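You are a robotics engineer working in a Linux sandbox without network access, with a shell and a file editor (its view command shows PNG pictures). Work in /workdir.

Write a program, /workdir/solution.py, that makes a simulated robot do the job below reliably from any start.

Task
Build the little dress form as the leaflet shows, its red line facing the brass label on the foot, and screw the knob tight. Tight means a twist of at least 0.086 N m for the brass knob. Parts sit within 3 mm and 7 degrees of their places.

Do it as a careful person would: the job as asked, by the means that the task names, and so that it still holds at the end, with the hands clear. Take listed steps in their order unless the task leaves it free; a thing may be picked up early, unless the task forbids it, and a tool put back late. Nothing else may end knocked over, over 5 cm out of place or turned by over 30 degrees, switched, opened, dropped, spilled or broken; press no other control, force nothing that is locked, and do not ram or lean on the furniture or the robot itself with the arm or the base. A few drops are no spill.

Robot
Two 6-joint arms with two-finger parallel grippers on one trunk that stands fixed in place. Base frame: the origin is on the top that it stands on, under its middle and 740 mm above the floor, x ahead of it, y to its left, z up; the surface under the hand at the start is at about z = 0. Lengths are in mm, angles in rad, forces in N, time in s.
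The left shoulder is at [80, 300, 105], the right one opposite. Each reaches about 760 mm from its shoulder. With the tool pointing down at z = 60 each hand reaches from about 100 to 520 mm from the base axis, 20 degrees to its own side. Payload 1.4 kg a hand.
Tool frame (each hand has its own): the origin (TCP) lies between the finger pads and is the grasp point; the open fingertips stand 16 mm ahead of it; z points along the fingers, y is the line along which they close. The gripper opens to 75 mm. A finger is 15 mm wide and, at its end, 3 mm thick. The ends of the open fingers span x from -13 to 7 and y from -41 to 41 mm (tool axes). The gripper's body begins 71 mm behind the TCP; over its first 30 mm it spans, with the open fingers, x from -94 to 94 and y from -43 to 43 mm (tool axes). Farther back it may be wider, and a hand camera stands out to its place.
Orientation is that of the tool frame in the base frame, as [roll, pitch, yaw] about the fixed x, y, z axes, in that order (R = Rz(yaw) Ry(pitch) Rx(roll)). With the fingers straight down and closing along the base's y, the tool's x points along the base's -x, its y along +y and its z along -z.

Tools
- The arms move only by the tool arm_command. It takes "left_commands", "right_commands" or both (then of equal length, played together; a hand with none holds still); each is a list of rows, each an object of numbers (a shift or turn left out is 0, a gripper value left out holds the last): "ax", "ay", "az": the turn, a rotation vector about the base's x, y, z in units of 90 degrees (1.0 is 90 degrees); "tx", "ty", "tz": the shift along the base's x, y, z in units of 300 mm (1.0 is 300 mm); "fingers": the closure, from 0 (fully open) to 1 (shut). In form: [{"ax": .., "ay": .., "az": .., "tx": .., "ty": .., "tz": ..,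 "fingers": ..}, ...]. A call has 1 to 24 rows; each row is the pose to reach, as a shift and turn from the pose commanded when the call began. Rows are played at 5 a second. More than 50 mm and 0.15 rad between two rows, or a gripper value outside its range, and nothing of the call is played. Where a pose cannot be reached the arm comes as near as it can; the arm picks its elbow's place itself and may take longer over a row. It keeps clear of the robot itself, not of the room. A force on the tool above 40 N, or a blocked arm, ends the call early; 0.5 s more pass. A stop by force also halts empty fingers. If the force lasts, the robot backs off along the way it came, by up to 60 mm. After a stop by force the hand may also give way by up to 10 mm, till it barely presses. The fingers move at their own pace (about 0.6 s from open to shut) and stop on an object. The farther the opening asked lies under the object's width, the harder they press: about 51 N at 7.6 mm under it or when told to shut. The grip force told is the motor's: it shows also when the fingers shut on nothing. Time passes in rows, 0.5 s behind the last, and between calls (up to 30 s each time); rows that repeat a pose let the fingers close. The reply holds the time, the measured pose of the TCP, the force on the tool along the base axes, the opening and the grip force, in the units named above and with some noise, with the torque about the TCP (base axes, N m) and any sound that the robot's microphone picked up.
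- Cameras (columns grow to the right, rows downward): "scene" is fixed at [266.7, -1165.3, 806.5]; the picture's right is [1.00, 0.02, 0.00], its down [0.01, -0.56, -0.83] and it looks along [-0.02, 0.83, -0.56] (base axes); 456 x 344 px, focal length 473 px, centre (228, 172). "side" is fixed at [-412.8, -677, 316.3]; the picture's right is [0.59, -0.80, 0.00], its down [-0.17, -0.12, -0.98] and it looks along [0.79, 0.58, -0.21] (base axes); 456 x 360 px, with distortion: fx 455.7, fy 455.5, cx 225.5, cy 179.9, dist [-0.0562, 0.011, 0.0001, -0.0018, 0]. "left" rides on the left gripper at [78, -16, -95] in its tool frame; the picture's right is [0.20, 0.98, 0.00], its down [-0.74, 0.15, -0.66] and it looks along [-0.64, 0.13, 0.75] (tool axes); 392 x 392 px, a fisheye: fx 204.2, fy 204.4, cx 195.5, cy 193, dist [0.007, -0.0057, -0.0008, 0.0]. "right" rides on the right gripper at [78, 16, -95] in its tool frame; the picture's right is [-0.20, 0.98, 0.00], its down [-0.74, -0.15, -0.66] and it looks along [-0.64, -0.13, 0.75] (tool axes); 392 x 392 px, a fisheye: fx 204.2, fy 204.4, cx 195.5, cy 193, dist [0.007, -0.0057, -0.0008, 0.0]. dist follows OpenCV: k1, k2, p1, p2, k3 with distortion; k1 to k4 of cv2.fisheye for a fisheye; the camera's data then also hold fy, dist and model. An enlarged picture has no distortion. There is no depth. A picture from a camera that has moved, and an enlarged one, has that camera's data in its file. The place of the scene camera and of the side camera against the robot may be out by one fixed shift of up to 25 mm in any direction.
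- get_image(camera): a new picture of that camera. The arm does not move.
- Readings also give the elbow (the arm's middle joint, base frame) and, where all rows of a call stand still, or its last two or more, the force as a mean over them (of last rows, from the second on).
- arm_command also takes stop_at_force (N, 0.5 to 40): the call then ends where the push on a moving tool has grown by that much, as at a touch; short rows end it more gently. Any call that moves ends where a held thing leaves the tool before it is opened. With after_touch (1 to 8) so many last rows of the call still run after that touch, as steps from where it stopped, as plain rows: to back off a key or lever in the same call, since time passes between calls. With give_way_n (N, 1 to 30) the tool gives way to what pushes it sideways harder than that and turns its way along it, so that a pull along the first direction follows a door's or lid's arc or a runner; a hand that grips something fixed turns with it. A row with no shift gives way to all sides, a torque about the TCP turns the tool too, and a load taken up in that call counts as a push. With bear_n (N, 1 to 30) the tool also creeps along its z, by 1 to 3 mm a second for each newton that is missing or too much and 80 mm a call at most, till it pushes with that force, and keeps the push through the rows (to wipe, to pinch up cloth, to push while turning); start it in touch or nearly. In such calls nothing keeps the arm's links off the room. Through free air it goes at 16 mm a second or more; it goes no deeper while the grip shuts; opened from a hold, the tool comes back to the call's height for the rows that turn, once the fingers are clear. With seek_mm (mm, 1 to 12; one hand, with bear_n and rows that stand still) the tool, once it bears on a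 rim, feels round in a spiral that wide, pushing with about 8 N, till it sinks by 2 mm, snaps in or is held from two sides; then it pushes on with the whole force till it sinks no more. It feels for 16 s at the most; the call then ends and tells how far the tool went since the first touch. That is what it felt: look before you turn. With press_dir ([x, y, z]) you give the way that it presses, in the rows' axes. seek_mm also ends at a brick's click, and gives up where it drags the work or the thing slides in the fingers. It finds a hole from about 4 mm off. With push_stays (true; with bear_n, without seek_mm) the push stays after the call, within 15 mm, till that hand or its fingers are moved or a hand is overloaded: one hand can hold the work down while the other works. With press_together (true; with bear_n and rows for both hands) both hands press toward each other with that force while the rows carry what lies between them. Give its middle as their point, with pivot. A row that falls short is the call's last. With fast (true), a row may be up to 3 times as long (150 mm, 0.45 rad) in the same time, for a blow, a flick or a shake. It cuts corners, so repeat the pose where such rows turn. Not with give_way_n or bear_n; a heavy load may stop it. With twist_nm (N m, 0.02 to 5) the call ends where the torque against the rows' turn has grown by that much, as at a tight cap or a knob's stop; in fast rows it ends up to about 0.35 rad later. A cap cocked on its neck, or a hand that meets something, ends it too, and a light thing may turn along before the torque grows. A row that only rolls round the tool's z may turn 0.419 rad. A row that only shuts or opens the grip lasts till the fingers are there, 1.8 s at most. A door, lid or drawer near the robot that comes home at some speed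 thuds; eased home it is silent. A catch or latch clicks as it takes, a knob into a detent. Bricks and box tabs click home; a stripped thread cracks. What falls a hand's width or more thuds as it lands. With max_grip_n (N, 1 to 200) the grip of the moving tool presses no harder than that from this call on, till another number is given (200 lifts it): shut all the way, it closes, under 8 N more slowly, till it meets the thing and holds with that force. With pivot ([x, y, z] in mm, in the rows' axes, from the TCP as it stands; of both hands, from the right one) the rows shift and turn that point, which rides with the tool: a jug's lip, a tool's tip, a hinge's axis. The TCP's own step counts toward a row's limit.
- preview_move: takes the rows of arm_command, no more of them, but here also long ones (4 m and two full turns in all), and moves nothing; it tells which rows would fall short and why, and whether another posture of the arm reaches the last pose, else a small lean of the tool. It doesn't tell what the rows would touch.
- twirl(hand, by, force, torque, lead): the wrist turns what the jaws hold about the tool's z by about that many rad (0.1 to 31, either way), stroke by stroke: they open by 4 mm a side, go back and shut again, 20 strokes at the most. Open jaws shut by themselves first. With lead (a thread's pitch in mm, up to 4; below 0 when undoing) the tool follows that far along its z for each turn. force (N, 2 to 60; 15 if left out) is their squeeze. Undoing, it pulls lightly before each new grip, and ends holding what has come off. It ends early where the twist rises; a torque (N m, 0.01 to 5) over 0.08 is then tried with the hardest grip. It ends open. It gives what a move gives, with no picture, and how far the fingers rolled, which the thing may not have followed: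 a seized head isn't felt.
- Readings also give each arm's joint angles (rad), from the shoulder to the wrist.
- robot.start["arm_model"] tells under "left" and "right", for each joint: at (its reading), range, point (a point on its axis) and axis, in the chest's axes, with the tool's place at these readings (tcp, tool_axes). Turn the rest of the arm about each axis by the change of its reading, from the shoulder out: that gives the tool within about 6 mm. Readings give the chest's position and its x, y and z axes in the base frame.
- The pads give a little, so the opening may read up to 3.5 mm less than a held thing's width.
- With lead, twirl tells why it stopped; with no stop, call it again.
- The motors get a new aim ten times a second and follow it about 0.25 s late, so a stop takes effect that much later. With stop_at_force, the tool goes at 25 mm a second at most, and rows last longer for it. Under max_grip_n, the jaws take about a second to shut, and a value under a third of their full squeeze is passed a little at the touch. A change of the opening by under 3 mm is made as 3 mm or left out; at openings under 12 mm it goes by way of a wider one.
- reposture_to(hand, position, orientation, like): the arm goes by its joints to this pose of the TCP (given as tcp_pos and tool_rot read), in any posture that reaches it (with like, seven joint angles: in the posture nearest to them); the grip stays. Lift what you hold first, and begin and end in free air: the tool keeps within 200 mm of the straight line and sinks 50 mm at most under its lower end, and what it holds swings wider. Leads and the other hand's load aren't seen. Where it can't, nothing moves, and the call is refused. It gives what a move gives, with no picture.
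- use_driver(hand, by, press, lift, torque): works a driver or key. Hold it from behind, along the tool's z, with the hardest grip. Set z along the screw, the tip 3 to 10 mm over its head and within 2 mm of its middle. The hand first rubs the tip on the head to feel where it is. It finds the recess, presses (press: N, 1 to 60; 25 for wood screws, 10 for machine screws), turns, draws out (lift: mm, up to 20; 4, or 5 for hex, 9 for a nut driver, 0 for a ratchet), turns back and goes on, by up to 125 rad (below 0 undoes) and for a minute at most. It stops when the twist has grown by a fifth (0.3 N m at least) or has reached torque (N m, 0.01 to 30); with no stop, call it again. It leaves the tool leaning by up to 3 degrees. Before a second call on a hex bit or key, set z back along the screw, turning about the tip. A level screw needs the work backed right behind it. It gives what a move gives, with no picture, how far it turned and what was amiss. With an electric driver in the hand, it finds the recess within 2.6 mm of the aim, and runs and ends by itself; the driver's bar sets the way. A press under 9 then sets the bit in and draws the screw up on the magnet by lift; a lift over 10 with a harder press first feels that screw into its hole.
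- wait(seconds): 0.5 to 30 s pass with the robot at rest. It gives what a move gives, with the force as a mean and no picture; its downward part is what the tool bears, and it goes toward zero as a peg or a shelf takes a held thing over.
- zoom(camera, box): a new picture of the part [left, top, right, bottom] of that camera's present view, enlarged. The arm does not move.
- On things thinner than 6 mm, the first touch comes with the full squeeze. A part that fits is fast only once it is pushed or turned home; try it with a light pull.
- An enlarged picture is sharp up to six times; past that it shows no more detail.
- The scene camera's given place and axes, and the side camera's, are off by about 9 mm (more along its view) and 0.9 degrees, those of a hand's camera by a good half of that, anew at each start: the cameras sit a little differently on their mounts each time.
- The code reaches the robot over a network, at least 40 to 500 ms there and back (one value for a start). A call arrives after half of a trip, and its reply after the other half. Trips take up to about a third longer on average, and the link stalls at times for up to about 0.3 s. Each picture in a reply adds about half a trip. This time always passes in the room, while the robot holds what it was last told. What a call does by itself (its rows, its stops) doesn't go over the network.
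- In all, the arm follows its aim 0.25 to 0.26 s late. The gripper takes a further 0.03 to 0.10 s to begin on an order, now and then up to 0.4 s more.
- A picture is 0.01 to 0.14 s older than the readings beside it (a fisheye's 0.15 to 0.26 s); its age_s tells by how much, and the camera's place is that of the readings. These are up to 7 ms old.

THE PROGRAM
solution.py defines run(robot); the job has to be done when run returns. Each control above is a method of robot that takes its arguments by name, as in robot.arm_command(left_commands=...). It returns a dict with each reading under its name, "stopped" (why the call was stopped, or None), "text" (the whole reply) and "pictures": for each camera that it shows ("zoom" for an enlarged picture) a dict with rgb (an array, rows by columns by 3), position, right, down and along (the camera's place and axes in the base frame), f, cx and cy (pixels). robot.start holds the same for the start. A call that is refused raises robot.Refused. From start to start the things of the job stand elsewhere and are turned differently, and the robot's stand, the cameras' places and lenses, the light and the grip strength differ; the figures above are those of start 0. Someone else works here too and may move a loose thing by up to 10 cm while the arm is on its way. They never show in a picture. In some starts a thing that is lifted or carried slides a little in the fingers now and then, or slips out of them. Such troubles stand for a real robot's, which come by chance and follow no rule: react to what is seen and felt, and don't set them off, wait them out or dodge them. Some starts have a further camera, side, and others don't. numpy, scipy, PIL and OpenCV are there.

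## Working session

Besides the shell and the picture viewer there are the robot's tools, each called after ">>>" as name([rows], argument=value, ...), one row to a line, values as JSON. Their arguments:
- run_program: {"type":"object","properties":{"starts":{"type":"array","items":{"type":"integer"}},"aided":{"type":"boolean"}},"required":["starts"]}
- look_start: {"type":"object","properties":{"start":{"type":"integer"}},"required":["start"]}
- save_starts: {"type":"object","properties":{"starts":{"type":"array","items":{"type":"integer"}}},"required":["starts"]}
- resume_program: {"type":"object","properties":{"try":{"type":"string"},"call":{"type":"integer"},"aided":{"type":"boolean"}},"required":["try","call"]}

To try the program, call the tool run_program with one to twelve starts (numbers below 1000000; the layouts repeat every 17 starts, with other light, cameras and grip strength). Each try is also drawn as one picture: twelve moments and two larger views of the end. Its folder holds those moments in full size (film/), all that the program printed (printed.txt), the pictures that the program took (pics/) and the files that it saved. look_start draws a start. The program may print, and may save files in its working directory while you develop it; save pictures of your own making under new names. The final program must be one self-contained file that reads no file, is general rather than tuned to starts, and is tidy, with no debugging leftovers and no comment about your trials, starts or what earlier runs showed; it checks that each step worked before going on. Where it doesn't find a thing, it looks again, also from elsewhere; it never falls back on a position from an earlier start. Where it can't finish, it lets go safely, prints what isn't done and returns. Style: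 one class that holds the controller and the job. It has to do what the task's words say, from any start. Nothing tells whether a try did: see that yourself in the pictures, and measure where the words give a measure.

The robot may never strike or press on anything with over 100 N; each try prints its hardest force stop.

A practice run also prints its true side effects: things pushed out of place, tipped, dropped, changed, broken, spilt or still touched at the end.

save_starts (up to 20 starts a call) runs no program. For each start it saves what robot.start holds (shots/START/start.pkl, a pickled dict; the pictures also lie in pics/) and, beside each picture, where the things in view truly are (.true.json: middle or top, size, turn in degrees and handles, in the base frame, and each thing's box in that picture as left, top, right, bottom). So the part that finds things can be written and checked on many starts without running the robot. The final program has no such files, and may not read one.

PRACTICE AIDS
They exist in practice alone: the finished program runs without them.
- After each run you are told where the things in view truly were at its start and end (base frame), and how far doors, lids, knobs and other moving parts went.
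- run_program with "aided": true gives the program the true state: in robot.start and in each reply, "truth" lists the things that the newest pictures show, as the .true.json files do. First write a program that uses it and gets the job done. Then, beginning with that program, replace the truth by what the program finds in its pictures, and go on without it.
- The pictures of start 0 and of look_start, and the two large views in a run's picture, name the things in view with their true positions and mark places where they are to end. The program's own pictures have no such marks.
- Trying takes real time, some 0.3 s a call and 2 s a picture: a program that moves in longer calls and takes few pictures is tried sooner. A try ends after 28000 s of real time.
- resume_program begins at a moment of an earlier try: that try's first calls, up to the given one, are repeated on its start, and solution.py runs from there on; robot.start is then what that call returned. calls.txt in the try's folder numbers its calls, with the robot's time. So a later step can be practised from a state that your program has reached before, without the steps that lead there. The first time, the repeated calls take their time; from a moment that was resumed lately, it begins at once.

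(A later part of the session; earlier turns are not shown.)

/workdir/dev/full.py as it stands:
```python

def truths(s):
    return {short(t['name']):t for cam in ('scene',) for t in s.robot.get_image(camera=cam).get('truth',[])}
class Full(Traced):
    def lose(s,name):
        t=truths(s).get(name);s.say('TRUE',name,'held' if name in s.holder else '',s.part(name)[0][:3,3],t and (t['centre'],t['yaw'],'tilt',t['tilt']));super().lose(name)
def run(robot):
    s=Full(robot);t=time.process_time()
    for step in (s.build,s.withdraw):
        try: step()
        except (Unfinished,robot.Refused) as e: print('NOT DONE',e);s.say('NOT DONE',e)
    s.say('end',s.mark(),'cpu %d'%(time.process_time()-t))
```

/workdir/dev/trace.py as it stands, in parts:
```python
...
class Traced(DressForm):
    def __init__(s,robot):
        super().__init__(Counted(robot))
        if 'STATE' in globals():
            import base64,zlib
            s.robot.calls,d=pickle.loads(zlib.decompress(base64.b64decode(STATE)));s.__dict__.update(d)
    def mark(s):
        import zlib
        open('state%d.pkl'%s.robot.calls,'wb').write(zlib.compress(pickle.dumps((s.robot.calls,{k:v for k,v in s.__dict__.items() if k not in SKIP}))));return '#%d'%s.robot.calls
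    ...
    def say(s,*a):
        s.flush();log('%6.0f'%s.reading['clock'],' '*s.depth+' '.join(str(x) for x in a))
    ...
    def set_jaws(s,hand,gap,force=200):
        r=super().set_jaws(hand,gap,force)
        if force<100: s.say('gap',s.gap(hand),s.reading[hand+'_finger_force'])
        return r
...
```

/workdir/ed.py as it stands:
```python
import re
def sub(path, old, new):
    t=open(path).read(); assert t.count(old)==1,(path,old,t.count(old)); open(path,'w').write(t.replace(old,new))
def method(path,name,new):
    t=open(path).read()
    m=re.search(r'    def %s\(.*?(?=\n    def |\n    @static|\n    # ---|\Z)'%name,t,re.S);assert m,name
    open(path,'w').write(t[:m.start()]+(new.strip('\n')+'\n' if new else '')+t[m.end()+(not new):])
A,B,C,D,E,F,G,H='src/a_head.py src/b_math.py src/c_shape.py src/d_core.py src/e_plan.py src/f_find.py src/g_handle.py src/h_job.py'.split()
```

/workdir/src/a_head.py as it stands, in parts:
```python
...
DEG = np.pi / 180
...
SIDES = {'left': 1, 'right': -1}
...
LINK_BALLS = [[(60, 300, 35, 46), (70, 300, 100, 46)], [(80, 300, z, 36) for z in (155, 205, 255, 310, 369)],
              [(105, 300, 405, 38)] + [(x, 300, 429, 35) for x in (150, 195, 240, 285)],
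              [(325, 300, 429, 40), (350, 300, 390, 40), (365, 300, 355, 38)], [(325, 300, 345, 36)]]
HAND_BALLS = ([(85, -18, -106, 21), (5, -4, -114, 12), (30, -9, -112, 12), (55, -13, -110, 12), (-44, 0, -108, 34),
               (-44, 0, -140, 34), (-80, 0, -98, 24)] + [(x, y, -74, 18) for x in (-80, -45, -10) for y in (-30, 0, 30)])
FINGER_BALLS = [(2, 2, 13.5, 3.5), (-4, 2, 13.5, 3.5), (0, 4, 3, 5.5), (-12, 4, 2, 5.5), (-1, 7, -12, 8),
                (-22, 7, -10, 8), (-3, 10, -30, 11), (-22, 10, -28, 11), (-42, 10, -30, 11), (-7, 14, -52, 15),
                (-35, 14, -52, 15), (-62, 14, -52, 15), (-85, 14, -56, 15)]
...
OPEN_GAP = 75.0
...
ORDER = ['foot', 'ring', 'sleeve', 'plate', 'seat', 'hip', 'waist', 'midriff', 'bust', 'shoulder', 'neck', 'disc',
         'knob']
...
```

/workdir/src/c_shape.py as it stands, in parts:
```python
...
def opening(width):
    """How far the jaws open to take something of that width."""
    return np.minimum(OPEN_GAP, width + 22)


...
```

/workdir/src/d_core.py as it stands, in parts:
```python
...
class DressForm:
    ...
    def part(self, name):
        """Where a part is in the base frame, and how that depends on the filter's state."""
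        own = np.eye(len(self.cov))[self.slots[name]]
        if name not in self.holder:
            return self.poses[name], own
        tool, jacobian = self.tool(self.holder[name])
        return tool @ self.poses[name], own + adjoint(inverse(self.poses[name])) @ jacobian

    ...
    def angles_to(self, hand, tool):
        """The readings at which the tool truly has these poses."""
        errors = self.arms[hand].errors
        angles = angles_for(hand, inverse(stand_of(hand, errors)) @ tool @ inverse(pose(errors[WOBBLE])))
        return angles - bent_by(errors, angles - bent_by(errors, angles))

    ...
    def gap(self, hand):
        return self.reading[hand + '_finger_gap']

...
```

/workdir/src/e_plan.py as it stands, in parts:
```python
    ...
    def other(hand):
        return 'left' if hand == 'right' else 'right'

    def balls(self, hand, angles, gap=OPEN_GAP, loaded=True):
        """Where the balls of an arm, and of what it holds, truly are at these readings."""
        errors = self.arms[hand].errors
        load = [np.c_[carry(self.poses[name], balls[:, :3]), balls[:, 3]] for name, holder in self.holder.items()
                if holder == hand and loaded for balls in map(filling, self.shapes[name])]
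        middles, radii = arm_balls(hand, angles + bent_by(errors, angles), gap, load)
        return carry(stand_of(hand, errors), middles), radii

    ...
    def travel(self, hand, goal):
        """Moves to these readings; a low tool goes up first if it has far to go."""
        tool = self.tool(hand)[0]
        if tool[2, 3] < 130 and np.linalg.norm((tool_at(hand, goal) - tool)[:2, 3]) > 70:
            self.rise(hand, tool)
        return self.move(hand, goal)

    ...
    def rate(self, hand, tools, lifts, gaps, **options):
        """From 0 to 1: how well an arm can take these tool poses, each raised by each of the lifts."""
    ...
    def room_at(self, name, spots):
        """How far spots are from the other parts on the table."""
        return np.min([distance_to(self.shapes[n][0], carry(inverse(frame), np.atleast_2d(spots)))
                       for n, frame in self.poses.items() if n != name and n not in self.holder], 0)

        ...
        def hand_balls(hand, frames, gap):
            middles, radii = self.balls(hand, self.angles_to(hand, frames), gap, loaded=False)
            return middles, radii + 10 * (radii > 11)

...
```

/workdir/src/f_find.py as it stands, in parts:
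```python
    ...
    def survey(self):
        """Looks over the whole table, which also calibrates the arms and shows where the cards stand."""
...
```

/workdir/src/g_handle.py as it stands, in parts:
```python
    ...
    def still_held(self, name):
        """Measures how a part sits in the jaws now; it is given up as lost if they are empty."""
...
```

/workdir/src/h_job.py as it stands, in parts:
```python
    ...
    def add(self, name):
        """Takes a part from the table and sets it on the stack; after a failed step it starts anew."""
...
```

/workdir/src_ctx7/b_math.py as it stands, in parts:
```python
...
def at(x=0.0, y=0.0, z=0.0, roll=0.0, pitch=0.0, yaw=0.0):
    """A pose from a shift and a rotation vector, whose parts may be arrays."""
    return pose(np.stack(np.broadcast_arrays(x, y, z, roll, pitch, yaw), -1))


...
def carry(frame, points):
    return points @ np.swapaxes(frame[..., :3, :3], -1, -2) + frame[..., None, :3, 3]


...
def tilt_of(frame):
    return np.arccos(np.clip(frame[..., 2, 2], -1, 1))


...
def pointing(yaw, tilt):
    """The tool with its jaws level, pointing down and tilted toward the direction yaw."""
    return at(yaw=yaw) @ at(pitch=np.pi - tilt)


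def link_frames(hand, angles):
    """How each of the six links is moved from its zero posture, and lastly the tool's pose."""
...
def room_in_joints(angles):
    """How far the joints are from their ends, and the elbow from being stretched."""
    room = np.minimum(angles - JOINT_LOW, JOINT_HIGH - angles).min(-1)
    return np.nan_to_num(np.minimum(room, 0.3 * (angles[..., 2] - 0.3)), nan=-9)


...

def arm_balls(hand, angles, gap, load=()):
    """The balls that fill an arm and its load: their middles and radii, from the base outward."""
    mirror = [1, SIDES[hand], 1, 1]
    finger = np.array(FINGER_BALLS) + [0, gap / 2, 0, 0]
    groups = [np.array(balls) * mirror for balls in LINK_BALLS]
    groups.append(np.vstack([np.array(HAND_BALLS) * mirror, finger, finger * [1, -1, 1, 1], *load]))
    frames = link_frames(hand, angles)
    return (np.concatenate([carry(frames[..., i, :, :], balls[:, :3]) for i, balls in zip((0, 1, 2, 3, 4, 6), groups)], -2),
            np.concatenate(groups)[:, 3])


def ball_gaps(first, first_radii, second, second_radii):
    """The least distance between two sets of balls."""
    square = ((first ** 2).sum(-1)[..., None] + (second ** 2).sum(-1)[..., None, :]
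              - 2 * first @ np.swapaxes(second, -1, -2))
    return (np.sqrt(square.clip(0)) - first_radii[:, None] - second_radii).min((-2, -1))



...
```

```bash
cd /workdir; cat > /tmp/p3.py <<'EOF'
from ed import *
t=open(B).read()
a=t.index('def arm_balls');b=t.index('    frames = link_frames(hand, angles)\n    return (np.concatenate([carry')
t=t[:a]+'''def hand_balls(hand, gap):
    """The balls that fill a hand, in its tool's frame."""
    finger = np.array(FINGER_BALLS) + [0, gap / 2, 0, 0]
    return np.vstack([np.array(HAND_BALLS) * [1, SIDES[hand], 1, 1], finger, finger * [1, -1, 1, 1]])


def arm_balls(hand, angles, gap, load=()):
    """The balls that fill an arm and its load: their middles and radii, from the base outward."""
    groups = [np.array(balls) * [1, SIDES[hand], 1, 1] for balls in LINK_BALLS]
    groups.append(np.vstack([hand_balls(hand, gap), *load]))
'''+t[b:]
open(B,'w').write(t.rstrip('\n')+'\n')
method(E,'meeting','''
    def second_grasps(self, name):
        """The grasps of a held part that leave room between the hands: their poses, widths and worth."""
        giver, grasps = self.holder[name], self.grasps(name)
        spins = self.spins(name, np.eye(4))
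        grips = (at(yaw=spins)[:, None] @ grasps.tools).reshape(-1, 4, 4)
        widths, room = np.tile(grasps.widths, len(spins)), np.full(len(grips), 9.0)
        for width in np.unique(widths):
            some, held = widths == width, self.gap(giver)
            for gaps, back in (((opening(width), held), 20), ((opening(width), held), 0), ((width, opening(held)), 0),
                               ((width, held), 0)):
                taking, giving = map(hand_balls, (self.other(giver), giver), gaps)
                radii = [balls[:, 3] + 8 * (balls[:, 3] > 11) for balls in (taking, giving)]
                middles = carry(self.poses[name] @ grips[some] @ at(z=-back), taking[:, :3])
                room[some] = np.minimum(room[some], ball_gaps(middles, radii[0], giving[:, :3], radii[1]))
        upright = np.where(tilt_of(grips) > 140 * DEG, 1, 0.1)
        return grips[room > 2], widths[room > 2], (room * upright)[room > 2]

    def meeting(self, name):
        """How the free hand can take a held part in the air, best so that it can then set it down upright."""
        giver, (grips, widths, worth) = self.holder[name], self.second_grasps(name)
        taker = self.other(giver)
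        limits = np.array([(230, 420), (-200, 200), (150, 340), (-2.2, 0.6), (0.2, 2.2), (-np.pi, np.pi)])
        x, y, z, yaw, tilt, roll = self.random.uniform(*limits.T, (6000, 6)).T
        offers = at(x, y, z) @ pointing(yaw * SIDES[giver], tilt) @ at(yaw=roll)
        offers = offers[np.hypot(*(offers[:, :2, 3] - self.poses['foot'][:2, 3]).T) > 130]
        offers = offers[self.rate(giver, offers[:, None] @ at(z=[0, -35]), [0, -25], OPEN_GAP).min(1) > 0.6][:400]
        ks = np.argsort(-worth * self.random.uniform(size=len(worth)))[:100]
        tools = (offers @ self.poses[name])[:, None, None] @ grips[ks, None] @ at(z=[0, -40])
        scores = self.rate(taker, tools, [0], OPEN_GAP).min(2).clip(max=0.7) * worth[ks] * (600 - offers[:, 2:3, 3])
        for i, j in np.argwhere(scores > 0)[np.argsort(-scores[scores > 0])]:
            offer = self.angles_to(giver, offers[i])
            links = [part[:11] for part in self.balls(giver, offer)]
            if ball_gaps(*self.balls(taker, self.angles_to(taker, tools[i, j])), *links).min() > 20:
                return Record(offer=offer, grip=grips[ks[j]], width=widths[ks[j]], score=scores[i, j])
        return None
''')
EOF
PYTHONPATH=. python /tmp/p3.py;  python t18.py 1 | cut -c1-260;  python t18.py 2 | cut -c1-260
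```

```text
8 midriff 180 [259. -54.] 25 2s midlH:0.10 meet[2800 w12 t33 z161 1s] down midl:0.91 ON
8 seat 180 [ 342. -331.] 26 2s searH:0.10 meet[2832 w12 t21 z151 1s] down sear:0.92 ON
13 hip 157 [197. -68.] 38 2s hiplH:0.10 meet[2801 w12 t39 z159 1s] down hipl>:0.54 down hipl:0.68 ON
5 bust 90 [ 413. -154.] 32 3s busrH:0.05 meet[283 w58 t99 z151 1s] meet[2821 w22 t9 z152 1s] down busr:0.62 ON
12 waist 90 [206. 329.] 6 0s wail:0.63 ON
16 plate 180 [ 471. -322.] 25 1s plarH:0.10 meet[2800 w12 t15 z158 1s] down plal:0.92 ON
6 shoulder 110 [329. 177.] 45 6s sholH:0.05 meet[247 w54 t111 z180 1s] meet[2825 w6 t15 z157 2s] down shol>:0.69 down shor:0.97 ON
1 neck 95 [389. 201.] 6 0s necl:0.83 ON
6 neck 180 [457. -20.] 25 2s necrH:0.10 meet[2651 w29 t18 z157 1s] down necl:0.54 ON
3 disc 180 [376. 154.] 25 2s disrH:0.10 meet[2796 w31 t18 z157 1s] down disl:0.59 ON
7 disc 90 [374. 214.] 6 0s disl:0.89 ON
3 sleeve 90 [319. 276.] 6 0s slel:0.76 ON
15 ring 90 [ 419. -202.] 6 0s rinr:0.17 ON
14 midriff 180 [254. 220.] 26 2s midrH:0.10 meet[2829 w22 t39 z152 1s] down midr:0.80 ON
4 seat 180 [298.  93.] 25 2s searH:0.07 meet[2832 w22 t33 z151 1s] down seal:0.93 ON
6 hip 157 [462. 193.] 39 3s hiplH:0.10 meet[2832 w22 t33 z154 1s] down hipl>:0.69 down hipr:0.99 ON
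6 bust 90 [315. 136.] 18 0s busr>:0.46 down busr:0.94 ON
16 waist 90 [460. 126.] 18 0s wail>:0.45 down wail:0.98 ON
3 plate 180 [ 442. -280.] 25 2s plarH:0.10 meet[2832 w22 t39 z151 1s] down plal:0.90 ON
10 shoulder 110 [326. 306.] 33 5s sholH:0.04 meet[282 w54 t147 z154 1s] meet[2791 w6 t39 z158 1s] down shor:0.46 ON
10 neck 95 [366.   5.] 6 0s necr:0.50 ON
1 neck 180 [ 344. -321.] 26 2s necrH:0.10 meet[2735 w29 t36 z157 1s] down necr:0.97 ON
11 disc 180 [153. 229.] 26 2s dislH:0.10 meet[2083 w31 t36 z233 1s] down disl:0.97 ON
8 disc 90 [ 306. -127.] 6 0s disr:0.60 ON
16 sleeve 90 [278.  16.] 6 0s sler:0.86 ON
16 ring 90 [ 304. -138.] 33 3s rinrH:0.10 meet[281 w54 t174 z158 1s] meet[2809 w54 t39 z160 1s] down rinl:0.99 ON
```

```bash
cd /workdir; ./lg 38 31 'midriff' | head -12; ./lg 38 33 'midriff' | head; sed -i 's/s.__dict__.update(d)/s.__dict__.update(d);s.upset|=set(s.rested)/' dev/trace.py
```

```text
  1047 plan midriff #635 [465.63 -89.65  -0.04] right tilt 27 w 50 score 0.59 [ 420. -120.]
  1047 pick midriff #635
  1076 set_down midriff #649
  1096 plan midriff #660 [ 420. -120.    0.] right tilt 45 w 50 score 0.76 False
  1096 pick midriff #660
  1122 put_on midriff #675
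  1136  TRUE midriff held [391.72 107.84 203.33] ([519.0, 42.0, 18.0], -158.0, 'tilt', 180)
  1136  lose midriff #682
  1140  still_held FAILED midriff
  1626 plan midriff #914 [399.12 106.03 140.95] right tilt 51 w 50 score 0.90 False
  1626 pick midriff #914
  1641  TRUE midriff  [399.1  106.01 140.95] ([519.0, 42.0, 18.0], -158.0, 'tilt', 180)
   623 plan midriff #399 [166.21 -84.74   0.01] left tilt 33 w 50 score 0.92 False
   623 pick midriff #399
   651 put_on midriff #414
   663  TRUE midriff held [379.08 249.91 198.27] ([262.0, 78.0, 18.0], 125.0, 'tilt', 180)
   663  lose midriff #421
   666  still_held FAILED midriff
   808 plan midriff #489 [381.27 248.47 139.57] left tilt 33 w 50 score 0.98 False
   808 pick midriff #489
   832 put_on midriff #504
   844  align FAILED midriff
```

```bash
cd /workdir; cat > dev/r1.py <<'EOF'
def run(robot):
    s=Full(robot)
    for n in list(s.holder): s.still_held(n)
    try: s.add(ORDER[len(s.built)])
    except (Unfinished,robot.Refused) as e: print('NOT DONE',e);s.say('NOT DONE',e)
    s.say('end',s.mark())
EOF
./mkr 38 31 682 dev/tools.py dev/trace.py dev/full.py dev/r1.py
```

```text
(no output)
```

>>> resume_program(try="038_start31", call=682, aided=true)

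```text
start 31: the program crashed; ended at 1155 s after 8 calls; force stops 0; side effects: none; picture: runs/043_start31/film.png
truly, at the start (base frame, mm): iron foot middle [392.0, 109.0, 42.0], turned 81.0 degrees; felt ring middle [175.0, 79.0, 9.0], turned -136.0 degrees; turned sleeve middle [479.0, -9.0, 18.0], turned -49.0 degrees; oval plate middle [259.0, -217.0, 11.0], turned -134.0 degrees; seat section middle [387.0, 436.0, 18.0], turned 118.0 degrees; hip section middle [403.0, -275.0, 19.0], turned -78.0 degrees; waist section middle [204.0, 191.0, 18.0], turned 70.0 degrees; midriff section middle [464.0, -88.0, 18.0], turned 176.0 degrees; bust section middle [268.0, 364.0, 20.0], turned -109.0 degrees; shoulder section middle [294.0, -47.0, 36.0], turned -25.0 degrees; neck section middle [424.0, 230.0, 9.0], turned 68.0 degrees; neck disc middle [410.0, 319.0, 5.0], turned -122.0 degrees; brass knob middle [523.0, 221.0, 11.0], turned -39.0 degrees; leaflet middle [571.0, 523.0, 133.0], turned -89.0 degrees; figure card middle [634.0, -91.0, 120.0], turned -91.0 degrees
truly, at the end (base frame, mm): iron foot middle [392.0, 109.0, 42.0], turned 81.0 degrees; felt ring middle [392.0, 109.0, 29.0], turned -155.0 degrees; turned sleeve middle [392.0, 110.0, 56.0], turned -19.0 degrees; oval plate middle [392.0, 109.0, 85.0], turned -97.0 degrees; seat section middle [390.0, 109.0, 104.0], turned 83.0 degrees; hip section middle [391.0, 110.0, 131.0], turned 84.0 degrees; waist section middle [392.0, 110.0, 158.0], turned 82.0 degrees; midriff section middle [519.0, 42.0, 18.0], turned -158.0 degrees; bust section middle [268.0, 364.0, 20.0], turned -109.0 degrees; shoulder section middle [294.0, -47.0, 36.0], turned -25.0 degrees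; neck section middle [424.0, 230.0, 9.0], turned 68.0 degrees; neck disc middle [410.0, 319.0, 5.0], turned -122.0 degrees; brass knob middle [523.0, 221.0, 11.0], turned -39.0 degrees; figure card middle [634.0, -91.0, 120.0], turned -91.0 degrees; leaflet middle [571.0, 523.0, 133.0], turned -89.0 degrees
Traceback (most recent call last):
  File "solution.py", line 2072, in run
    try: s.add(ORDER[len(s.built)])
         ~~~~~^^^^^^^^^^^^^^^^^^^^^
  File "solution.py", line 1820, in add
    self.find_missing()
    ~~~~~~~~~~~~~~~~~^^
  File "solution.py", line 1423, in find_missing
    self.review(hand, self.picture(hand))
    ~~~~~~~~~~~^^^^^^^^^^^^^^^^^^^^^^^^^^
  File "solution.py", line 1362, in review
    self.discover(hand, picture)
    ~~~~~~~~~~~~~^^^^^^^^^^^^^^^
  File "solution.py", line 1339, in discover
    best = max((self.fit_anew(s[1], s[2:], hand, close) for s in here), key=lambda trial: trial.quality)
  File "solution.py", line 1339, in <genexpr>
    best = max((self.fit_anew(s[1], s[2:], hand, close) for s in here), key=lambda trial: trial.quality)
                ~~~~~~~~~~~~~^^^^^^^^^^^^^^^^^^^^^^^^^^
  File "solution.py", line 2036, in _fit_anew
    s.line.append('<%s %d,%d q%.2f t%d%s>'%(name[:4],*spot,t.quality,tilt_of(t.seed)/DEG,'L'*t.slack.any()));return t
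                                                                                         ~~~^~~~~~~~~~~~~~
TypeError: can't multiply sequence by non-int of type 'numpy.bool'
```

```bash
cd /workdir; sed -i "s/'L'\*t.slack.any()/'L'*int(t.slack.any())/" dev/trace.py; ./mkr 38 31 682 dev/tools.py dev/trace.py dev/full.py dev/r1.py
```

```text
(no output)
```

>>> resume_program(try="038_start31", call=682, aided=true)

```text
start 31: the program ran to its end; ended at 1348 s after 112 calls; force stops 0; side effects: none; picture: runs/044_start31/film.png
truly, at the start (base frame, mm): iron foot middle [392.0, 109.0, 42.0], turned 81.0 degrees; felt ring middle [175.0, 79.0, 9.0], turned -136.0 degrees; turned sleeve middle [479.0, -9.0, 18.0], turned -49.0 degrees; oval plate middle [259.0, -217.0, 11.0], turned -134.0 degrees; seat section middle [387.0, 436.0, 18.0], turned 118.0 degrees; hip section middle [403.0, -275.0, 19.0], turned -78.0 degrees; waist section middle [204.0, 191.0, 18.0], turned 70.0 degrees; midriff section middle [464.0, -88.0, 18.0], turned 176.0 degrees; bust section middle [268.0, 364.0, 20.0], turned -109.0 degrees; shoulder section middle [294.0, -47.0, 36.0], turned -25.0 degrees; neck section middle [424.0, 230.0, 9.0], turned 68.0 degrees; neck disc middle [410.0, 319.0, 5.0], turned -122.0 degrees; brass knob middle [523.0, 221.0, 11.0], turned -39.0 degrees; leaflet middle [571.0, 523.0, 133.0], turned -89.0 degrees; figure card middle [634.0, -91.0, 120.0], turned -91.0 degrees
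truly, at the end (base frame, mm): iron foot middle [392.0, 109.0, 42.0], turned 81.0 degrees; felt ring middle [392.0, 109.0, 29.0], turned -155.0 degrees; oval plate middle [392.0, 109.0, 85.0], turned -97.0 degrees; seat section middle [390.0, 109.0, 104.0], turned 83.0 degrees; hip section middle [391.0, 110.0, 131.0], turned 84.0 degrees; waist section middle [391.0, 110.0, 158.0], turned 83.0 degrees; midriff section middle [393.0, 110.0, 184.0], turned 83.0 degrees; bust section middle [268.0, 364.0, 20.0], turned -109.0 degrees; shoulder section middle [294.0, -47.0, 36.0], turned -25.0 degrees; neck disc middle [410.0, 319.0, 5.0], turned -122.0 degrees; brass knob middle [523.0, 221.0, 11.0], turned -39.0 degrees; figure card middle [634.0, -91.0, 120.0], turned -91.0 degrees; leaflet middle [571.0, 523.0, 133.0], turned -89.0 degrees
```

```bash
cd /workdir; cut -c1-170 runs/044_start31/log.txt | head -120
```

```text
  1137  TRUE midriff held [391.72 107.84 203.33] ([519.0, 42.0, 18.0], -158.0, 'tilt', 180)
  1137  lose midriff #683
  1140  still_held FAILED midriff
  1147  arrive right [-8.98  5.19  3.48]
        p201 l foot 0.94 neck 1.00 knob 0.97
        p202 l <midr 516,63 q0.96 t179>
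  1154  examine midriff #690
         p203 l midr 0.99
  1161   front midriff 1 sq 0.91 d 165 [] [] [0.   0.01] [15 15]
  1161  plan midriff #693 [518.7   43.72  35.05] right tilt 141 w 50 score 0.10 hand False
  1161  pick midriff #693
  1164   arrive left [-2.32 -0.68  8.66]
  1179   arrive right [-4.13  4.65  7.18]
         p204 r midr 0.84 knob 0.92
         p205 r midr 0.96
         p206 r midr 0.97
  1191   gap 45.2 26.7
        p207 r midr 0.98
  1193  hand_over midriff #709
  1193   meeting score 2805 w 12 tilt 39 at [311.49 -73.46 155.8 ]
         p208 r midr 0.99
         p209 r midr 0.99
         p210 l midr 1.00
         p211 r midr 0.99
         p212 l midr 1.00
         p213 r midr 0.99
         p214 l midr 1.00
  1224   gap 11.2 26.4
  1233   arrive right [-4.47  7.5   7.79]
        p215 l midr 1.00
  1233  put_aside midriff #730
  1235   arrive right [ 5.62 -3.64 -7.39]
  1235   set_down midriff #731
  1243    arrive left [-6.02  3.16  5.32]
          p216 l shou 1.00
  1246    arrive left [ -4.1   -0.28 -10.45]
          p217 l midr 1.00
  1250    press (4, 2)  6.8 [-297.2    23.08 -161.64   -1.06   -0.18  -22.87] F [-0.9, 0.2, -0.1]
  1255  plan midriff #741 [ 330. -180.    0.] right tilt 45 w 50 score 0.75 stack False
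  1255  pick midriff #741
  1257   arrive left [-1.62  0.42  9.65]
         p218 r midr 0.89 shou 0.97 foot 0.80
         p219 r midr 0.96
         p220 r midr 0.98
  1282   gap 48.8 25.5
        p221 r midr 0.97
  1284  put_on midriff #756
         p222 r foot 0.92 bust 0.85 knob 0.98
  1292   arrive right [ 5.96 -3.84 -2.78]
         p223 r midr 0.98
         p224 r midr 0.93 wais 0.99 midr 0.93 wais 0.99
         p225 l midr 1.00 wais 0.99 midr 0.99 wais 0.99
  1297   watch True [-3.47 -7.45 32.41 -0.13  0.44 -0.69] F [-0.2, -0.1, 1.0]
         p226 r midr 0.98 wais 0.97 midr 0.98 wais 0.98
         p227 l midr 1.00 wais 1.00 midr 0.99 wais 1.00
  1316   watch True [-1.93 -0.47 14.54  0.46  0.27 -0.61] F [0.7, 2.1, 1.1]
  1326   press (2, 2)  7.0 [-0.03 -0.77  7.56  0.37  0.56 -0.35] F [2.7, 2.9, 1.7]
         p228 r ~midr 1.00 wais 0.98 midr 1.00 wais 0.98
         p229 l midr 0.99 wais 0.99 midr 0.99 wais 1.00
  1337   watch True [ 0.08  0.09 13.51  0.15  2.48  0.66] F [3.3, 2.4, 2.7]
  1340   press (3, 2)  5.3 [-0.11 -0.05  8.19 -0.17  2.24  0.63] F [2.7, 2.6, 1.5]
  1342   glide True [0.86 0.05 0.69 0.01 0.27 0.08] F [2.8, 3.1, 0.6]
         p230 r wais 0.99 midr 0.96
         p231 l wais 1.00 midr 0.99
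  1347   seated True [ 0.18  0.28  0.07 -0.21 -0.18  0.46]
  1347  end #794
```

```bash
cd /workdir; cat > dev/drop.py <<'EOF'
class Dropper(Full):
    done=()
    def put_on(s,name):
        g=np.random.default_rng(int(s.reading['clock']*10))
        if name not in s.done and g.uniform()<.6:
            s.done+=(name,);h=s.holder[name]
            for _ in range(300):
                p=g.uniform([220,-300,110],[430,300,200])
                T=at(*p)@pointing(g.uniform(-3,3),g.uniform(0,1.3))@at(yaw=g.uniform(-2,2))
                q=s.angles_to(h,T)
                if s.room_at(name,p*[1,1,.1])>50 and np.hypot(*(p[:2]-s.poses['foot'][:2,3]))>150 and room_in_joints(q)>.1 and tilt_of(T@s.poses[name])>.9 and s.travel(h,q):
                    s.say('DROP',name,p,int(tilt_of(s.part(name)[0])/DEG));s.set_jaws(h,75);s.robot.wait(seconds=3);s.lose(name);return
        super().put_on(name)
def run(robot):
    s=Dropper(robot);t=time.process_time()
    try:
        s.survey()
        for n in ORDER[1:]: s.add(n)
    except (Unfinished,robot.Refused) as e: print('NOT DONE',e);s.say('NOT DONE',e)
    s.say('end',s.mark(),'cpu %d'%(time.process_time()-t))
EOF
./mk dev/tools.py dev/trace.py dev/full.py dev/drop.py
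```

```text
(no output)
```

>>> run_program(starts=[28,32,40,33], aided=true)

```text
start 28: the program ran to its end; ended at 1639 s after 1078 calls; force stops 0; side effects: none; picture: runs/045_start28/film.png
truly, at the start (base frame, mm): iron foot middle [325.0, -13.0, 42.0], turned -88.0 degrees; felt ring middle [316.0, -376.0, 9.0], turned 156.0 degrees; turned sleeve middle [148.0, 212.0, 18.0], turned 122.0 degrees; oval plate middle [409.0, -238.0, 11.0], turned 86.0 degrees; seat section middle [267.0, 452.0, 18.0], turned 150.0 degrees; hip section middle [307.0, -169.0, 19.0], turned -179.0 degrees; waist section middle [186.0, 117.0, 18.0], turned 145.0 degrees; midriff section middle [519.0, -9.0, 18.0], turned -143.0 degrees; bust section middle [424.0, 309.0, 20.0], turned -79.0 degrees; shoulder section middle [182.0, -77.0, 36.0], turned 91.0 degrees; neck section middle [339.0, 255.0, 9.0], turned 159.0 degrees; neck disc middle [382.0, 82.0, 5.0], turned -5.0 degrees; brass knob middle [430.0, 150.0, 11.0], turned -17.0 degrees; figure card middle [550.0, -241.0, 120.0], turned -90.0 degrees; leaflet middle [579.0, 297.0, 133.0], turned -88.0 degrees
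truly, at the end (base frame, mm): iron foot middle [325.0, -13.0, 42.0], turned -88.0 degrees; felt ring middle [324.0, -13.0, 29.0], turned -172.0 degrees; turned sleeve middle [325.0, -14.0, 56.0], turned 147.0 degrees; oval plate middle [325.0, -14.0, 85.0], turned 91.0 degrees; seat section middle [327.0, -14.0, 104.0], turned -90.0 degrees; hip section middle [327.0, -13.0, 131.0], turned -90.0 degrees; waist section middle [326.0, -13.0, 158.0], turned -89.0 degrees; midriff section middle [324.0, -13.0, 184.0], turned -89.0 degrees; bust section middle [322.0, -13.0, 212.0], turned -89.0 degrees; shoulder section middle [322.0, -13.0, 258.0], turned -89.0 degrees; neck section middle [324.0, -14.0, 262.0], turned 139.0 degrees; neck disc middle [325.0, -13.0, 276.0], turned -20.0 degrees; brass knob middle [324.0, -13.0, 301.0], turned -120.0 degrees; figure card middle [550.0, -241.0, 120.0], turned -90.0 degrees; leaflet middle [579.0, 297.0, 133.0], turned -88.0 degrees

start 32: the program ran to its end; ended at 1449 s after 923 calls; force stops 0; side effects: none; picture: runs/045_start32/film.png
truly, at the start (base frame, mm): iron foot middle [274.0, 119.0, 42.0], turned -2.0 degrees; felt ring middle [117.0, 68.0, 9.0], turned 39.0 degrees; turned sleeve middle [452.0, 278.0, 18.0], turned 31.0 degrees; oval plate middle [446.0, -287.0, 11.0], turned -118.0 degrees; seat section middle [336.0, 309.0, 18.0], turned -57.0 degrees; hip section middle [301.0, -14.0, 19.0], turned -163.0 degrees; waist section middle [424.0, -26.0, 18.0], turned -179.0 degrees; midriff section middle [229.0, -156.0, 18.0], turned 15.0 degrees; bust section middle [408.0, 437.0, 20.0], turned -94.0 degrees; shoulder section middle [217.0, -359.0, 36.0], turned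 6.0 degrees; neck section middle [205.0, 13.0, 9.0], turned 135.0 degrees; neck disc middle [439.0, 129.0, 5.0], turned -165.0 degrees; brass knob middle [329.0, -89.0, 11.0], turned -165.0 degrees; leaflet middle [605.0, 363.0, 133.0], turned -90.0 degrees; figure card middle [611.0, -60.0, 120.0], turned -86.0 degrees
truly, at the end (base frame, mm): iron foot middle [274.0, 119.0, 42.0], turned -2.0 degrees; felt ring middle [274.0, 119.0, 29.0], turned 7.0 degrees; turned sleeve middle [274.0, 118.0, 56.0], turned -2.0 degrees; oval plate middle [274.0, 119.0, 85.0], turned -178.0 degrees; seat section middle [275.0, 121.0, 104.0], turned 2.0 degrees; hip section middle [275.0, 121.0, 131.0], turned 2.0 degrees; waist section middle [275.0, 120.0, 158.0], turned 1.0 degrees; midriff section middle [275.0, 118.0, 184.0], turned 1.0 degrees; bust section middle [275.0, 116.0, 212.0], turned 1.0 degrees; shoulder section middle [274.0, 117.0, 258.0], turned 2.0 degrees; neck section middle [274.0, 118.0, 262.0], turned 170.0 degrees; neck disc middle [274.0, 118.0, 276.0], turned -163.0 degrees; brass knob middle [274.0, 119.0, 301.0], turned -115.0 degrees; leaflet middle [605.0, 363.0, 133.0], turned -90.0 degrees; figure card middle [611.0, -60.0, 120.0], turned -86.0 degrees

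start 40: the program ran to its end; ended at 888 s after 527 calls; force stops 0; side effects: none; picture: runs/045_start40/film.png
truly, at the start (base frame, mm): iron foot middle [185.0, 157.0, 42.0], turned -109.0 degrees; felt ring middle [450.0, -308.0, 9.0], turned 133.0 degrees; turned sleeve middle [338.0, 217.0, 18.0], turned -93.0 degrees; oval plate middle [404.0, 91.0, 11.0], turned 40.0 degrees; seat section middle [486.0, 369.0, 18.0], turned 82.0 degrees; hip section middle [411.0, -23.0, 19.0], turned 135.0 degrees; waist section middle [564.0, 42.0, 18.0], turned 160.0 degrees; midriff section middle [333.0, -195.0, 18.0], turned 159.0 degrees; bust section middle [415.0, 519.0, 20.0], turned -153.0 degrees; shoulder section middle [166.0, -152.0, 36.0], turned -78.0 degrees; neck section middle [314.0, 66.0, 9.0], turned -23.0 degrees; neck disc middle [206.0, 315.0, 5.0], turned 23.0 degrees; brass knob middle [385.0, 236.0, 11.0], turned 5.0 degrees; leaflet middle [661.0, 441.0, 133.0], turned -90.0 degrees; figure card middle [668.0, -138.0, 120.0], turned -93.0 degrees
truly, at the end (base frame, mm): iron foot middle [185.0, 157.0, 42.0], turned -109.0 degrees; felt ring middle [186.0, 157.0, 29.0], turned 23.0 degrees; turned sleeve middle [186.0, 158.0, 56.0], turned 163.0 degrees; oval plate middle [186.0, 157.0, 85.0], turned -109.0 degrees; seat section middle [188.0, 157.0, 104.0], turned -110.0 degrees; hip section middle [531.0, -3.0, 28.0], turned -141.0 degrees; waist section middle [567.0, 45.0, 18.0], turned 161.0 degrees; midriff section middle [335.0, -194.0, 18.0], turned 160.0 degrees; bust section middle [415.0, 519.0, 20.0], turned -153.0 degrees; shoulder section middle [166.0, -152.0, 36.0], turned -78.0 degrees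; neck section middle [314.0, 66.0, 9.0], turned -23.0 degrees; neck disc middle [206.0, 315.0, 5.0], turned 23.0 degrees; brass knob middle [385.0, 236.0, 11.0], turned 5.0 degrees; figure card middle [668.0, -138.0, 120.0], turned -93.0 degrees
NOT DONE neither hand can bring the hip to the stack

start 33: the program ran to its end; ended at 2050 s after 1233 calls; force stops 0; side effects: none; picture: runs/045_start33/film.png
truly, at the start (base frame, mm): iron foot middle [377.0, 244.0, 42.0], turned 0.0 degrees; felt ring middle [473.0, -82.0, 9.0], turned -11.0 degrees; turned sleeve middle [431.0, 485.0, 18.0], turned 114.0 degrees; oval plate middle [416.0, -207.0, 11.0], turned -91.0 degrees; seat section middle [218.0, 269.0, 18.0], turned 9.0 degrees; hip section middle [342.0, 98.0, 19.0], turned -167.0 degrees; waist section middle [455.0, 38.0, 18.0], turned 56.0 degrees; midriff section middle [163.0, -89.0, 18.0], turned -19.0 degrees; bust section middle [502.0, 241.0, 20.0], turned 127.0 degrees; shoulder section middle [209.0, 123.0, 36.0], turned -169.0 degrees; neck section middle [532.0, 121.0, 9.0], turned 60.0 degrees; neck disc middle [324.0, 365.0, 5.0], turned -75.0 degrees; brass knob middle [386.0, -70.0, 11.0], turned -138.0 degrees; leaflet middle [663.0, 401.0, 133.0], turned -89.0 degrees; figure card middle [650.0, -97.0, 120.0], turned -97.0 degrees
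truly, at the end (base frame, mm): iron foot middle [377.0, 244.0, 42.0], turned 0.0 degrees; felt ring middle [378.0, 243.0, 29.0], turned 24.0 degrees; turned sleeve middle [378.0, 244.0, 56.0], turned 55.0 degrees; oval plate middle [377.0, 244.0, 85.0], turned 0.0 degrees; seat section middle [378.0, 246.0, 104.0], turned 1.0 degrees; hip section middle [378.0, 246.0, 131.0], turned 1.0 degrees; waist section middle [378.0, 245.0, 158.0], turned 1.0 degrees; midriff section middle [378.0, 243.0, 184.0], turned 1.0 degrees; bust section middle [378.0, 242.0, 212.0], turned 1.0 degrees; shoulder section middle [378.0, 243.0, 258.0], turned 0.0 degrees; neck section middle [377.0, 245.0, 262.0], turned 72.0 degrees; neck disc middle [377.0, 245.0, 276.0], turned -110.0 degrees; brass knob middle [378.0, 245.0, 301.0], turned 177.0 degrees; leaflet middle [663.0, 401.0, 133.0], turned -89.0 degrees; figure card middle [650.0, -97.0, 120.0], turned -97.0 degrees
```

```bash
cd /workdir; for k in 28 32 40 33; do echo == $k; W=130 ./lg 45 $k 'TRUE|DROP|NOT DONE|front|hand_over|STOP|FAILED|end|map_table' | grep -v 'move FAILED' | head -60; done
```

```text
== 28
    74  map_table 684 [[466, -405, -306], [466, -309, -210], [466, -213, -114], [490, 90, 189], [484, 186, 285], [478, 282, 381], 
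    90  STOPPED stopped in row 2 (right hand): the held thing left the tool; the commanded pose is now the measured one
    94  STOPPED stopped in row 2 (right hand): the held thing left the tool; the commanded pose is now the measured one
   109 DROP ring [268.55 178.73 121.68] 79
   110 TRUE ring held [284.09 185.93 117.26] ([293.0, 231.0, 25.0], 58.0, 'tilt', 90)
   145  STOPPED stopped in row 3 (left hand): the held thing left the tool; the commanded pose is now the measured one
   149  STOPPED stopped in row 3 (left hand): the held thing left the tool; the commanded pose is now the measured one
   157  STOPPED stopped in row 3 (left hand): the held thing left the tool; the commanded pose is now the measured one
   160  STOPPED stopped in row 2 (left hand): the held thing left the tool; the commanded pose is now the measured one
   163  STOPPED stopped in row 3 (left hand): the held thing left the tool; the commanded pose is now the measured one
   247  TRUE sleeve  [151.32 217.98  -0.03] ([213.0, 190.0, 18.0], 120.0, 'tilt', 0)
   247  confirm FAILED right sleeve
   247 pick FAILED sleeve
   293 DROP sleeve [258.83 173.73 189.56] 58
   295 TRUE sleeve held [280.77 191.18 170.28] ([311.0, 241.0, 18.0], -147.0, 'tilt', 0)
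   522  front seat 1 sq 0.89 d 181 [] [] [0.01 0.02] [15 15]
   595 DROP seat [ 408.96 -287.56  198.33] 58
   597 TRUE seat held [ 429.5  -280.6   191.43] ([403.0, -260.0, 18.0], -113.0, 'tilt', 0)
   615  front seat 1 sq -0.88 d 160 [0.5  0.52] [10 10] [] []
   761  front hip 1 sq 0.95 d 167 [] [] [0.01 0.01] [15 15]
   828  front waist 1 sq -0.85 d 153 [0.49 0.5 ] [10 10] [] []
   851 STOPPED stopped in row 7 (left hand): the held thing left the tool; the commanded pose is now the measured one
   856 DROP waist [280.6  285.41 146.74] 54
   858 TRUE waist held [317.19 291.35 122.83] ([271.0, 147.0, 18.0], 162.0, 'tilt', 0)
   874  front waist 1 sq -0.88 d 165 [0.51 0.54] [10 10] [] []
   938  front midriff -1 sq 0.82 d 191 [] [] [0.48 0.55] [11 10]
  1006  front bust 1 sq -0.93 d 158 [0.46 0.54] [10 10] [] []
  1127  front shoulder 1 sq 0.91 d 174 [] [] [0.01 0.01 0.01 0.01 0.  ] [15 15 15 15 15]
  1150  STOPPED stopped in row 4 (right hand): the held thing left the tool; the commanded pose is now the measured one
  1150  TRUE shoulder held [180.95 -73.64  37.41] ([182.0, -74.0, 36.0], 92.0, 'tilt', 0)
  1153  still_held FAILED shoulder
  1153 pick FAILED shoulder
  1162  front shoulder 1 sq 0.91 d 189 [] [] [0.02 0.01 0.01 0.01 0.01] [15 15 15 15 15]
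  1237 DROP shoulder [ 264.93 -152.62  121.32] 56
  1238 TRUE shoulder held [ 265.11 -165.03  108.44] ([262.0, -181.0, 36.0], -98.0, 'tilt', 0)
  1270  front shoulder 1 sq -0.94 d 158 [0.51 0.52 0.54 0.54 0.54] [10 10 10 10 10] [] []
  1574 DROP knob [ 265.01 -192.27  123.23] 61
  1576 TRUE knob held [ 258.15 -196.32  111.79] ([373.0, -180.0, 11.0], -77.0, 'tilt', 90)
  1638 end #1078 cpu 108
== 32
    80  map_table 741 [[529, -180, -87], [526, -90, 3], [523, 0, 90], [517, 144, 243], [514, 240, 339], [514, 336, 435], [514, 432
   103  STOPPED stopped in row 5 (right hand): the held thing left the tool; the commanded pose is now the measured one
   107  STOPPED stopped in row 5 (right hand): the held thing left the tool; the commanded pose is now the measured one
   358  front seat 1 sq -0.92 d 173 [0.48 0.52] [10 10] [] []
   387 DROP seat [ 421.89 -190.93  111.44] 59
   389 TRUE seat held [ 426.15 -207.9    98.8 ] ([485.0, -204.0, 18.0], 125.0, 'tilt', 0)
   417  front seat 1 sq 0.92 d 153 [] [] [0.01 0.01] [15 15]
   543  front hip 1 sq 0.88 d 168 [] [] [0.01 0.  ] [15 15]
   581 DROP hip [381.15 257.65 115.02] 62
   583 TRUE hip held [391.07 271.71  98.46] ([383.0, 268.0, 19.0], -35.0, 'tilt', 0)
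   605  front hip 1 sq -0.79 d 174 [0.47 0.52] [10 10] [] []
   678  front waist -1 sq -0.95 d 165 [0.01 0.  ] [15 15] [] []
   792  front midriff 1 sq -0.92 d 145 [0.49 0.49] [10 10] [] []
   876  front bust 1 sq -0.91 d 169 [0.46 0.5 ] [10 10] [] []
  1011  front shoulder 1 sq 0.84 d 156 [] [] [0.01 0.01 0.   0.   0.  ] [15 15 15 15 15]
  1081 DROP shoulder [ 400.96 -168.13  199.74] 57
  1083 TRUE shoulder held [ 417.06 -174.88  182.65] ([425.0, -185.0, 36.0], 175.0, 'tilt', 0)
  1109  front shoulder 1 sq 0.93 d 152 [] [] [0.01 0.01 0.01 0.01 0.01] [15 15 15 15 15]
  1448 end #923 cpu 96
== 40
    84  map_table 747 [[592, -261, -174], [595, -177, -90], [595, -93, -9], [571, 237, 324], [568, 321, 408], [565, 405, 492], [56
   102  STOPPED stopped in row 3 (right hand): the held thing left the tool; the commanded pose is now the measured one
   106  STOPPED stopped in row 4 (right hand): the held thing left the tool; the commanded pose is now the measured one
   110  STOPPED stopped in row 4 (right hand): the held thing left the tool; the commanded pose is now the measured one
   118 DROP ring [328.81 -69.25 174.76] 63
   120 TRUE ring held [331.53 -51.63 162.38] ([285.0, -19.0, 9.0], 7.0, 'tilt', 0)
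   152  STOPPED stopped in row 2 (right hand): the held thing left the tool; the commanded pose is now the measured one
   247 DROP sleeve [ 427.23 -135.87  133.57] 75
   249 TRUE sleeve held [ 452.63 -123.94  129.71] ([517.0, -189.0, 15.0], -122.0, 'tilt', 90)
   340  lower FAILED sleeve
   421 DROP plate [ 271.56 -289.79  172.65] 63
   423 TRUE plate held [ 279.9  -277.86  163.67] ([245.0, -224.0, 11.0], -88.0, 'tilt', 0)
   535  front seat 1 sq 0.94 d 170 [] [] [0.02 0.01] [15 15]
   568 DROP seat [ 263.93 -248.23  140.69] 52
   569 TRUE seat held [ 275.56 -254.15  131.61] ([281.0, -267.0, 18.0], -34.0, 'tilt', 0)
   600  front seat 1 sq -0.87 d 157 [0.51 0.53] [10 10] [] []
   661  TRUE seat  [300.63 -62.53  -0.  ] ([219.0, -41.0, 18.0], 0.0, 'tilt', 0)
   661  confirm FAILED left seat
   661 pick FAILED seat
   681  front seat 1 sq -0.91 d 158 [0.47 0.52] [10 10] [] []
   800  front hip 1 sq 0.92 d 160 [] [] [0.01 0.01] [15 15]
   831 DROP hip [381.54 -19.81 127.09] 63
   833 TRUE hip held [394.34 -29.29 109.75] ([531.0, -3.0, 28.0], -141.0, 'tilt', 95)
   844 TRUE waist  [576.31  48.33   0.02] ([567.0, 45.0, 18.0], 161.0, 'tilt', 0)
   888  front hip 1 sq 0.97 d 164 [] [] [0.   0.01] [15 15]
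   888 NOT DONE neither hand can bring the hip to the stack
   888 end #527 cpu 63
== 33
    81  map_table 747 [[376, -753, -663], [376, -666, -579], [556, -225, -138], [565, -141, -54], [571, -57, 30], [577, 186, 276],
   378  front seat 1 sq 0.84 d 158 [] [] [0.   0.01] [15 15]
   405 DROP seat [302.     2.87 181.  ] 55
   407 TRUE seat held [311.36 -34.69 153.9 ] ([304.0, -21.0, 18.0], -66.0, 'tilt', 0)
   433  front seat 1 sq -0.90 d 175 [0.48 0.51] [10 10] [] []
   517  front hip 1 sq -0.88 d 175 [0.45 0.49] [10 10] [] []
   656  front waist 1 sq 0.89 d 162 [] [] [0.01 0.01] [15 15]
   688 DROP waist [ 255.89 -147.98  176.95] 52
   690 TRUE waist held [ 263.36 -159.72  163.42] ([289.0, -187.0, 22.0], 175.0, 'tilt', 102)
   714  front waist -1 sq 0.99 d 149 [] [] [0.53 0.56] [11 11]
   742 pick FAILED waist
   764 pick FAILED waist
   883  front midriff 1 sq -0.84 d 166 [0.46 0.47] [10 10] [] []
   956  front bust 1 sq 0.88 d 155 [] [] [0.01 0.01] [15 15]
  1034 DROP bust [ 321.9  -125.23  135.94] 68
  1036 TRUE bust held [ 338.82 -138.67  119.6 ] ([447.0, -199.0, 28.0], 27.0, 'tilt', 70)
  1062  front bust 1 sq 0.93 d 159 [] [] [0. 0.] [15 15]
  1173  front shoulder 1 sq -0.92 d 161 [0.47 0.49 0.46 0.47 0.47] [10 10 10 10 10] [] []
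  1256 DROP shoulder [304.37 -56.32 114.12] 76
  1258 TRUE shoulder held [318.98 -43.88 106.92] ([269.0, -139.0, 13.0], -167.0, 'tilt', 111)
  1331  front shoulder 1 sq 0.98 d 156 [] [] [0.02 0.01 0.   0.   0.  ] [15 15 15 15 15]
  1356  TRUE shoulder held [ 275.73 -166.8    66.04] ([266.0, -127.0, 13.0], -166.0, 'tilt', 111)
  1358  still_held FAILED shoulder
  1358 pick FAILED shoulder
  1369  front shoulder 1 sq 0.92 d 150 [] [] [0.01 0.  ] [15 15]
  1389  STOPPED stopped in row 4 (right hand): the held thing left the tool; the commanded pose is now the measured one
  1390  TRUE shoulder held [ 274.95 -153.66   65.96] ([266.0, -113.0, 13.0], -164.0, 'tilt', 111)
  1393  still_held FAILED shoulder
  1393 pick FAILED shoulder
  1404  front shoulder 1 sq 0.99 d 150 [] [] [0.02 0.01 0.01 0.01 0.01] [15 15 15 15 15]
  1428 hand_over shoulder #857
  1438  route FAILED left
  1438  hand_over shoulder #862
  1446   route FAILED left
  1446  hand_over shoulder #865
  1483  hand_over shoulder #885
  1741  lower FAILED disc
  1821 DROP knob [ 228.76 -211.15  192.81] 55
  1823 TRUE knob held [ 235.81 -211.63  177.14] ([144.0, -296.0, 11.0], 75.0, 'tilt', 90)
  2050 end #1233 cpu 137
```

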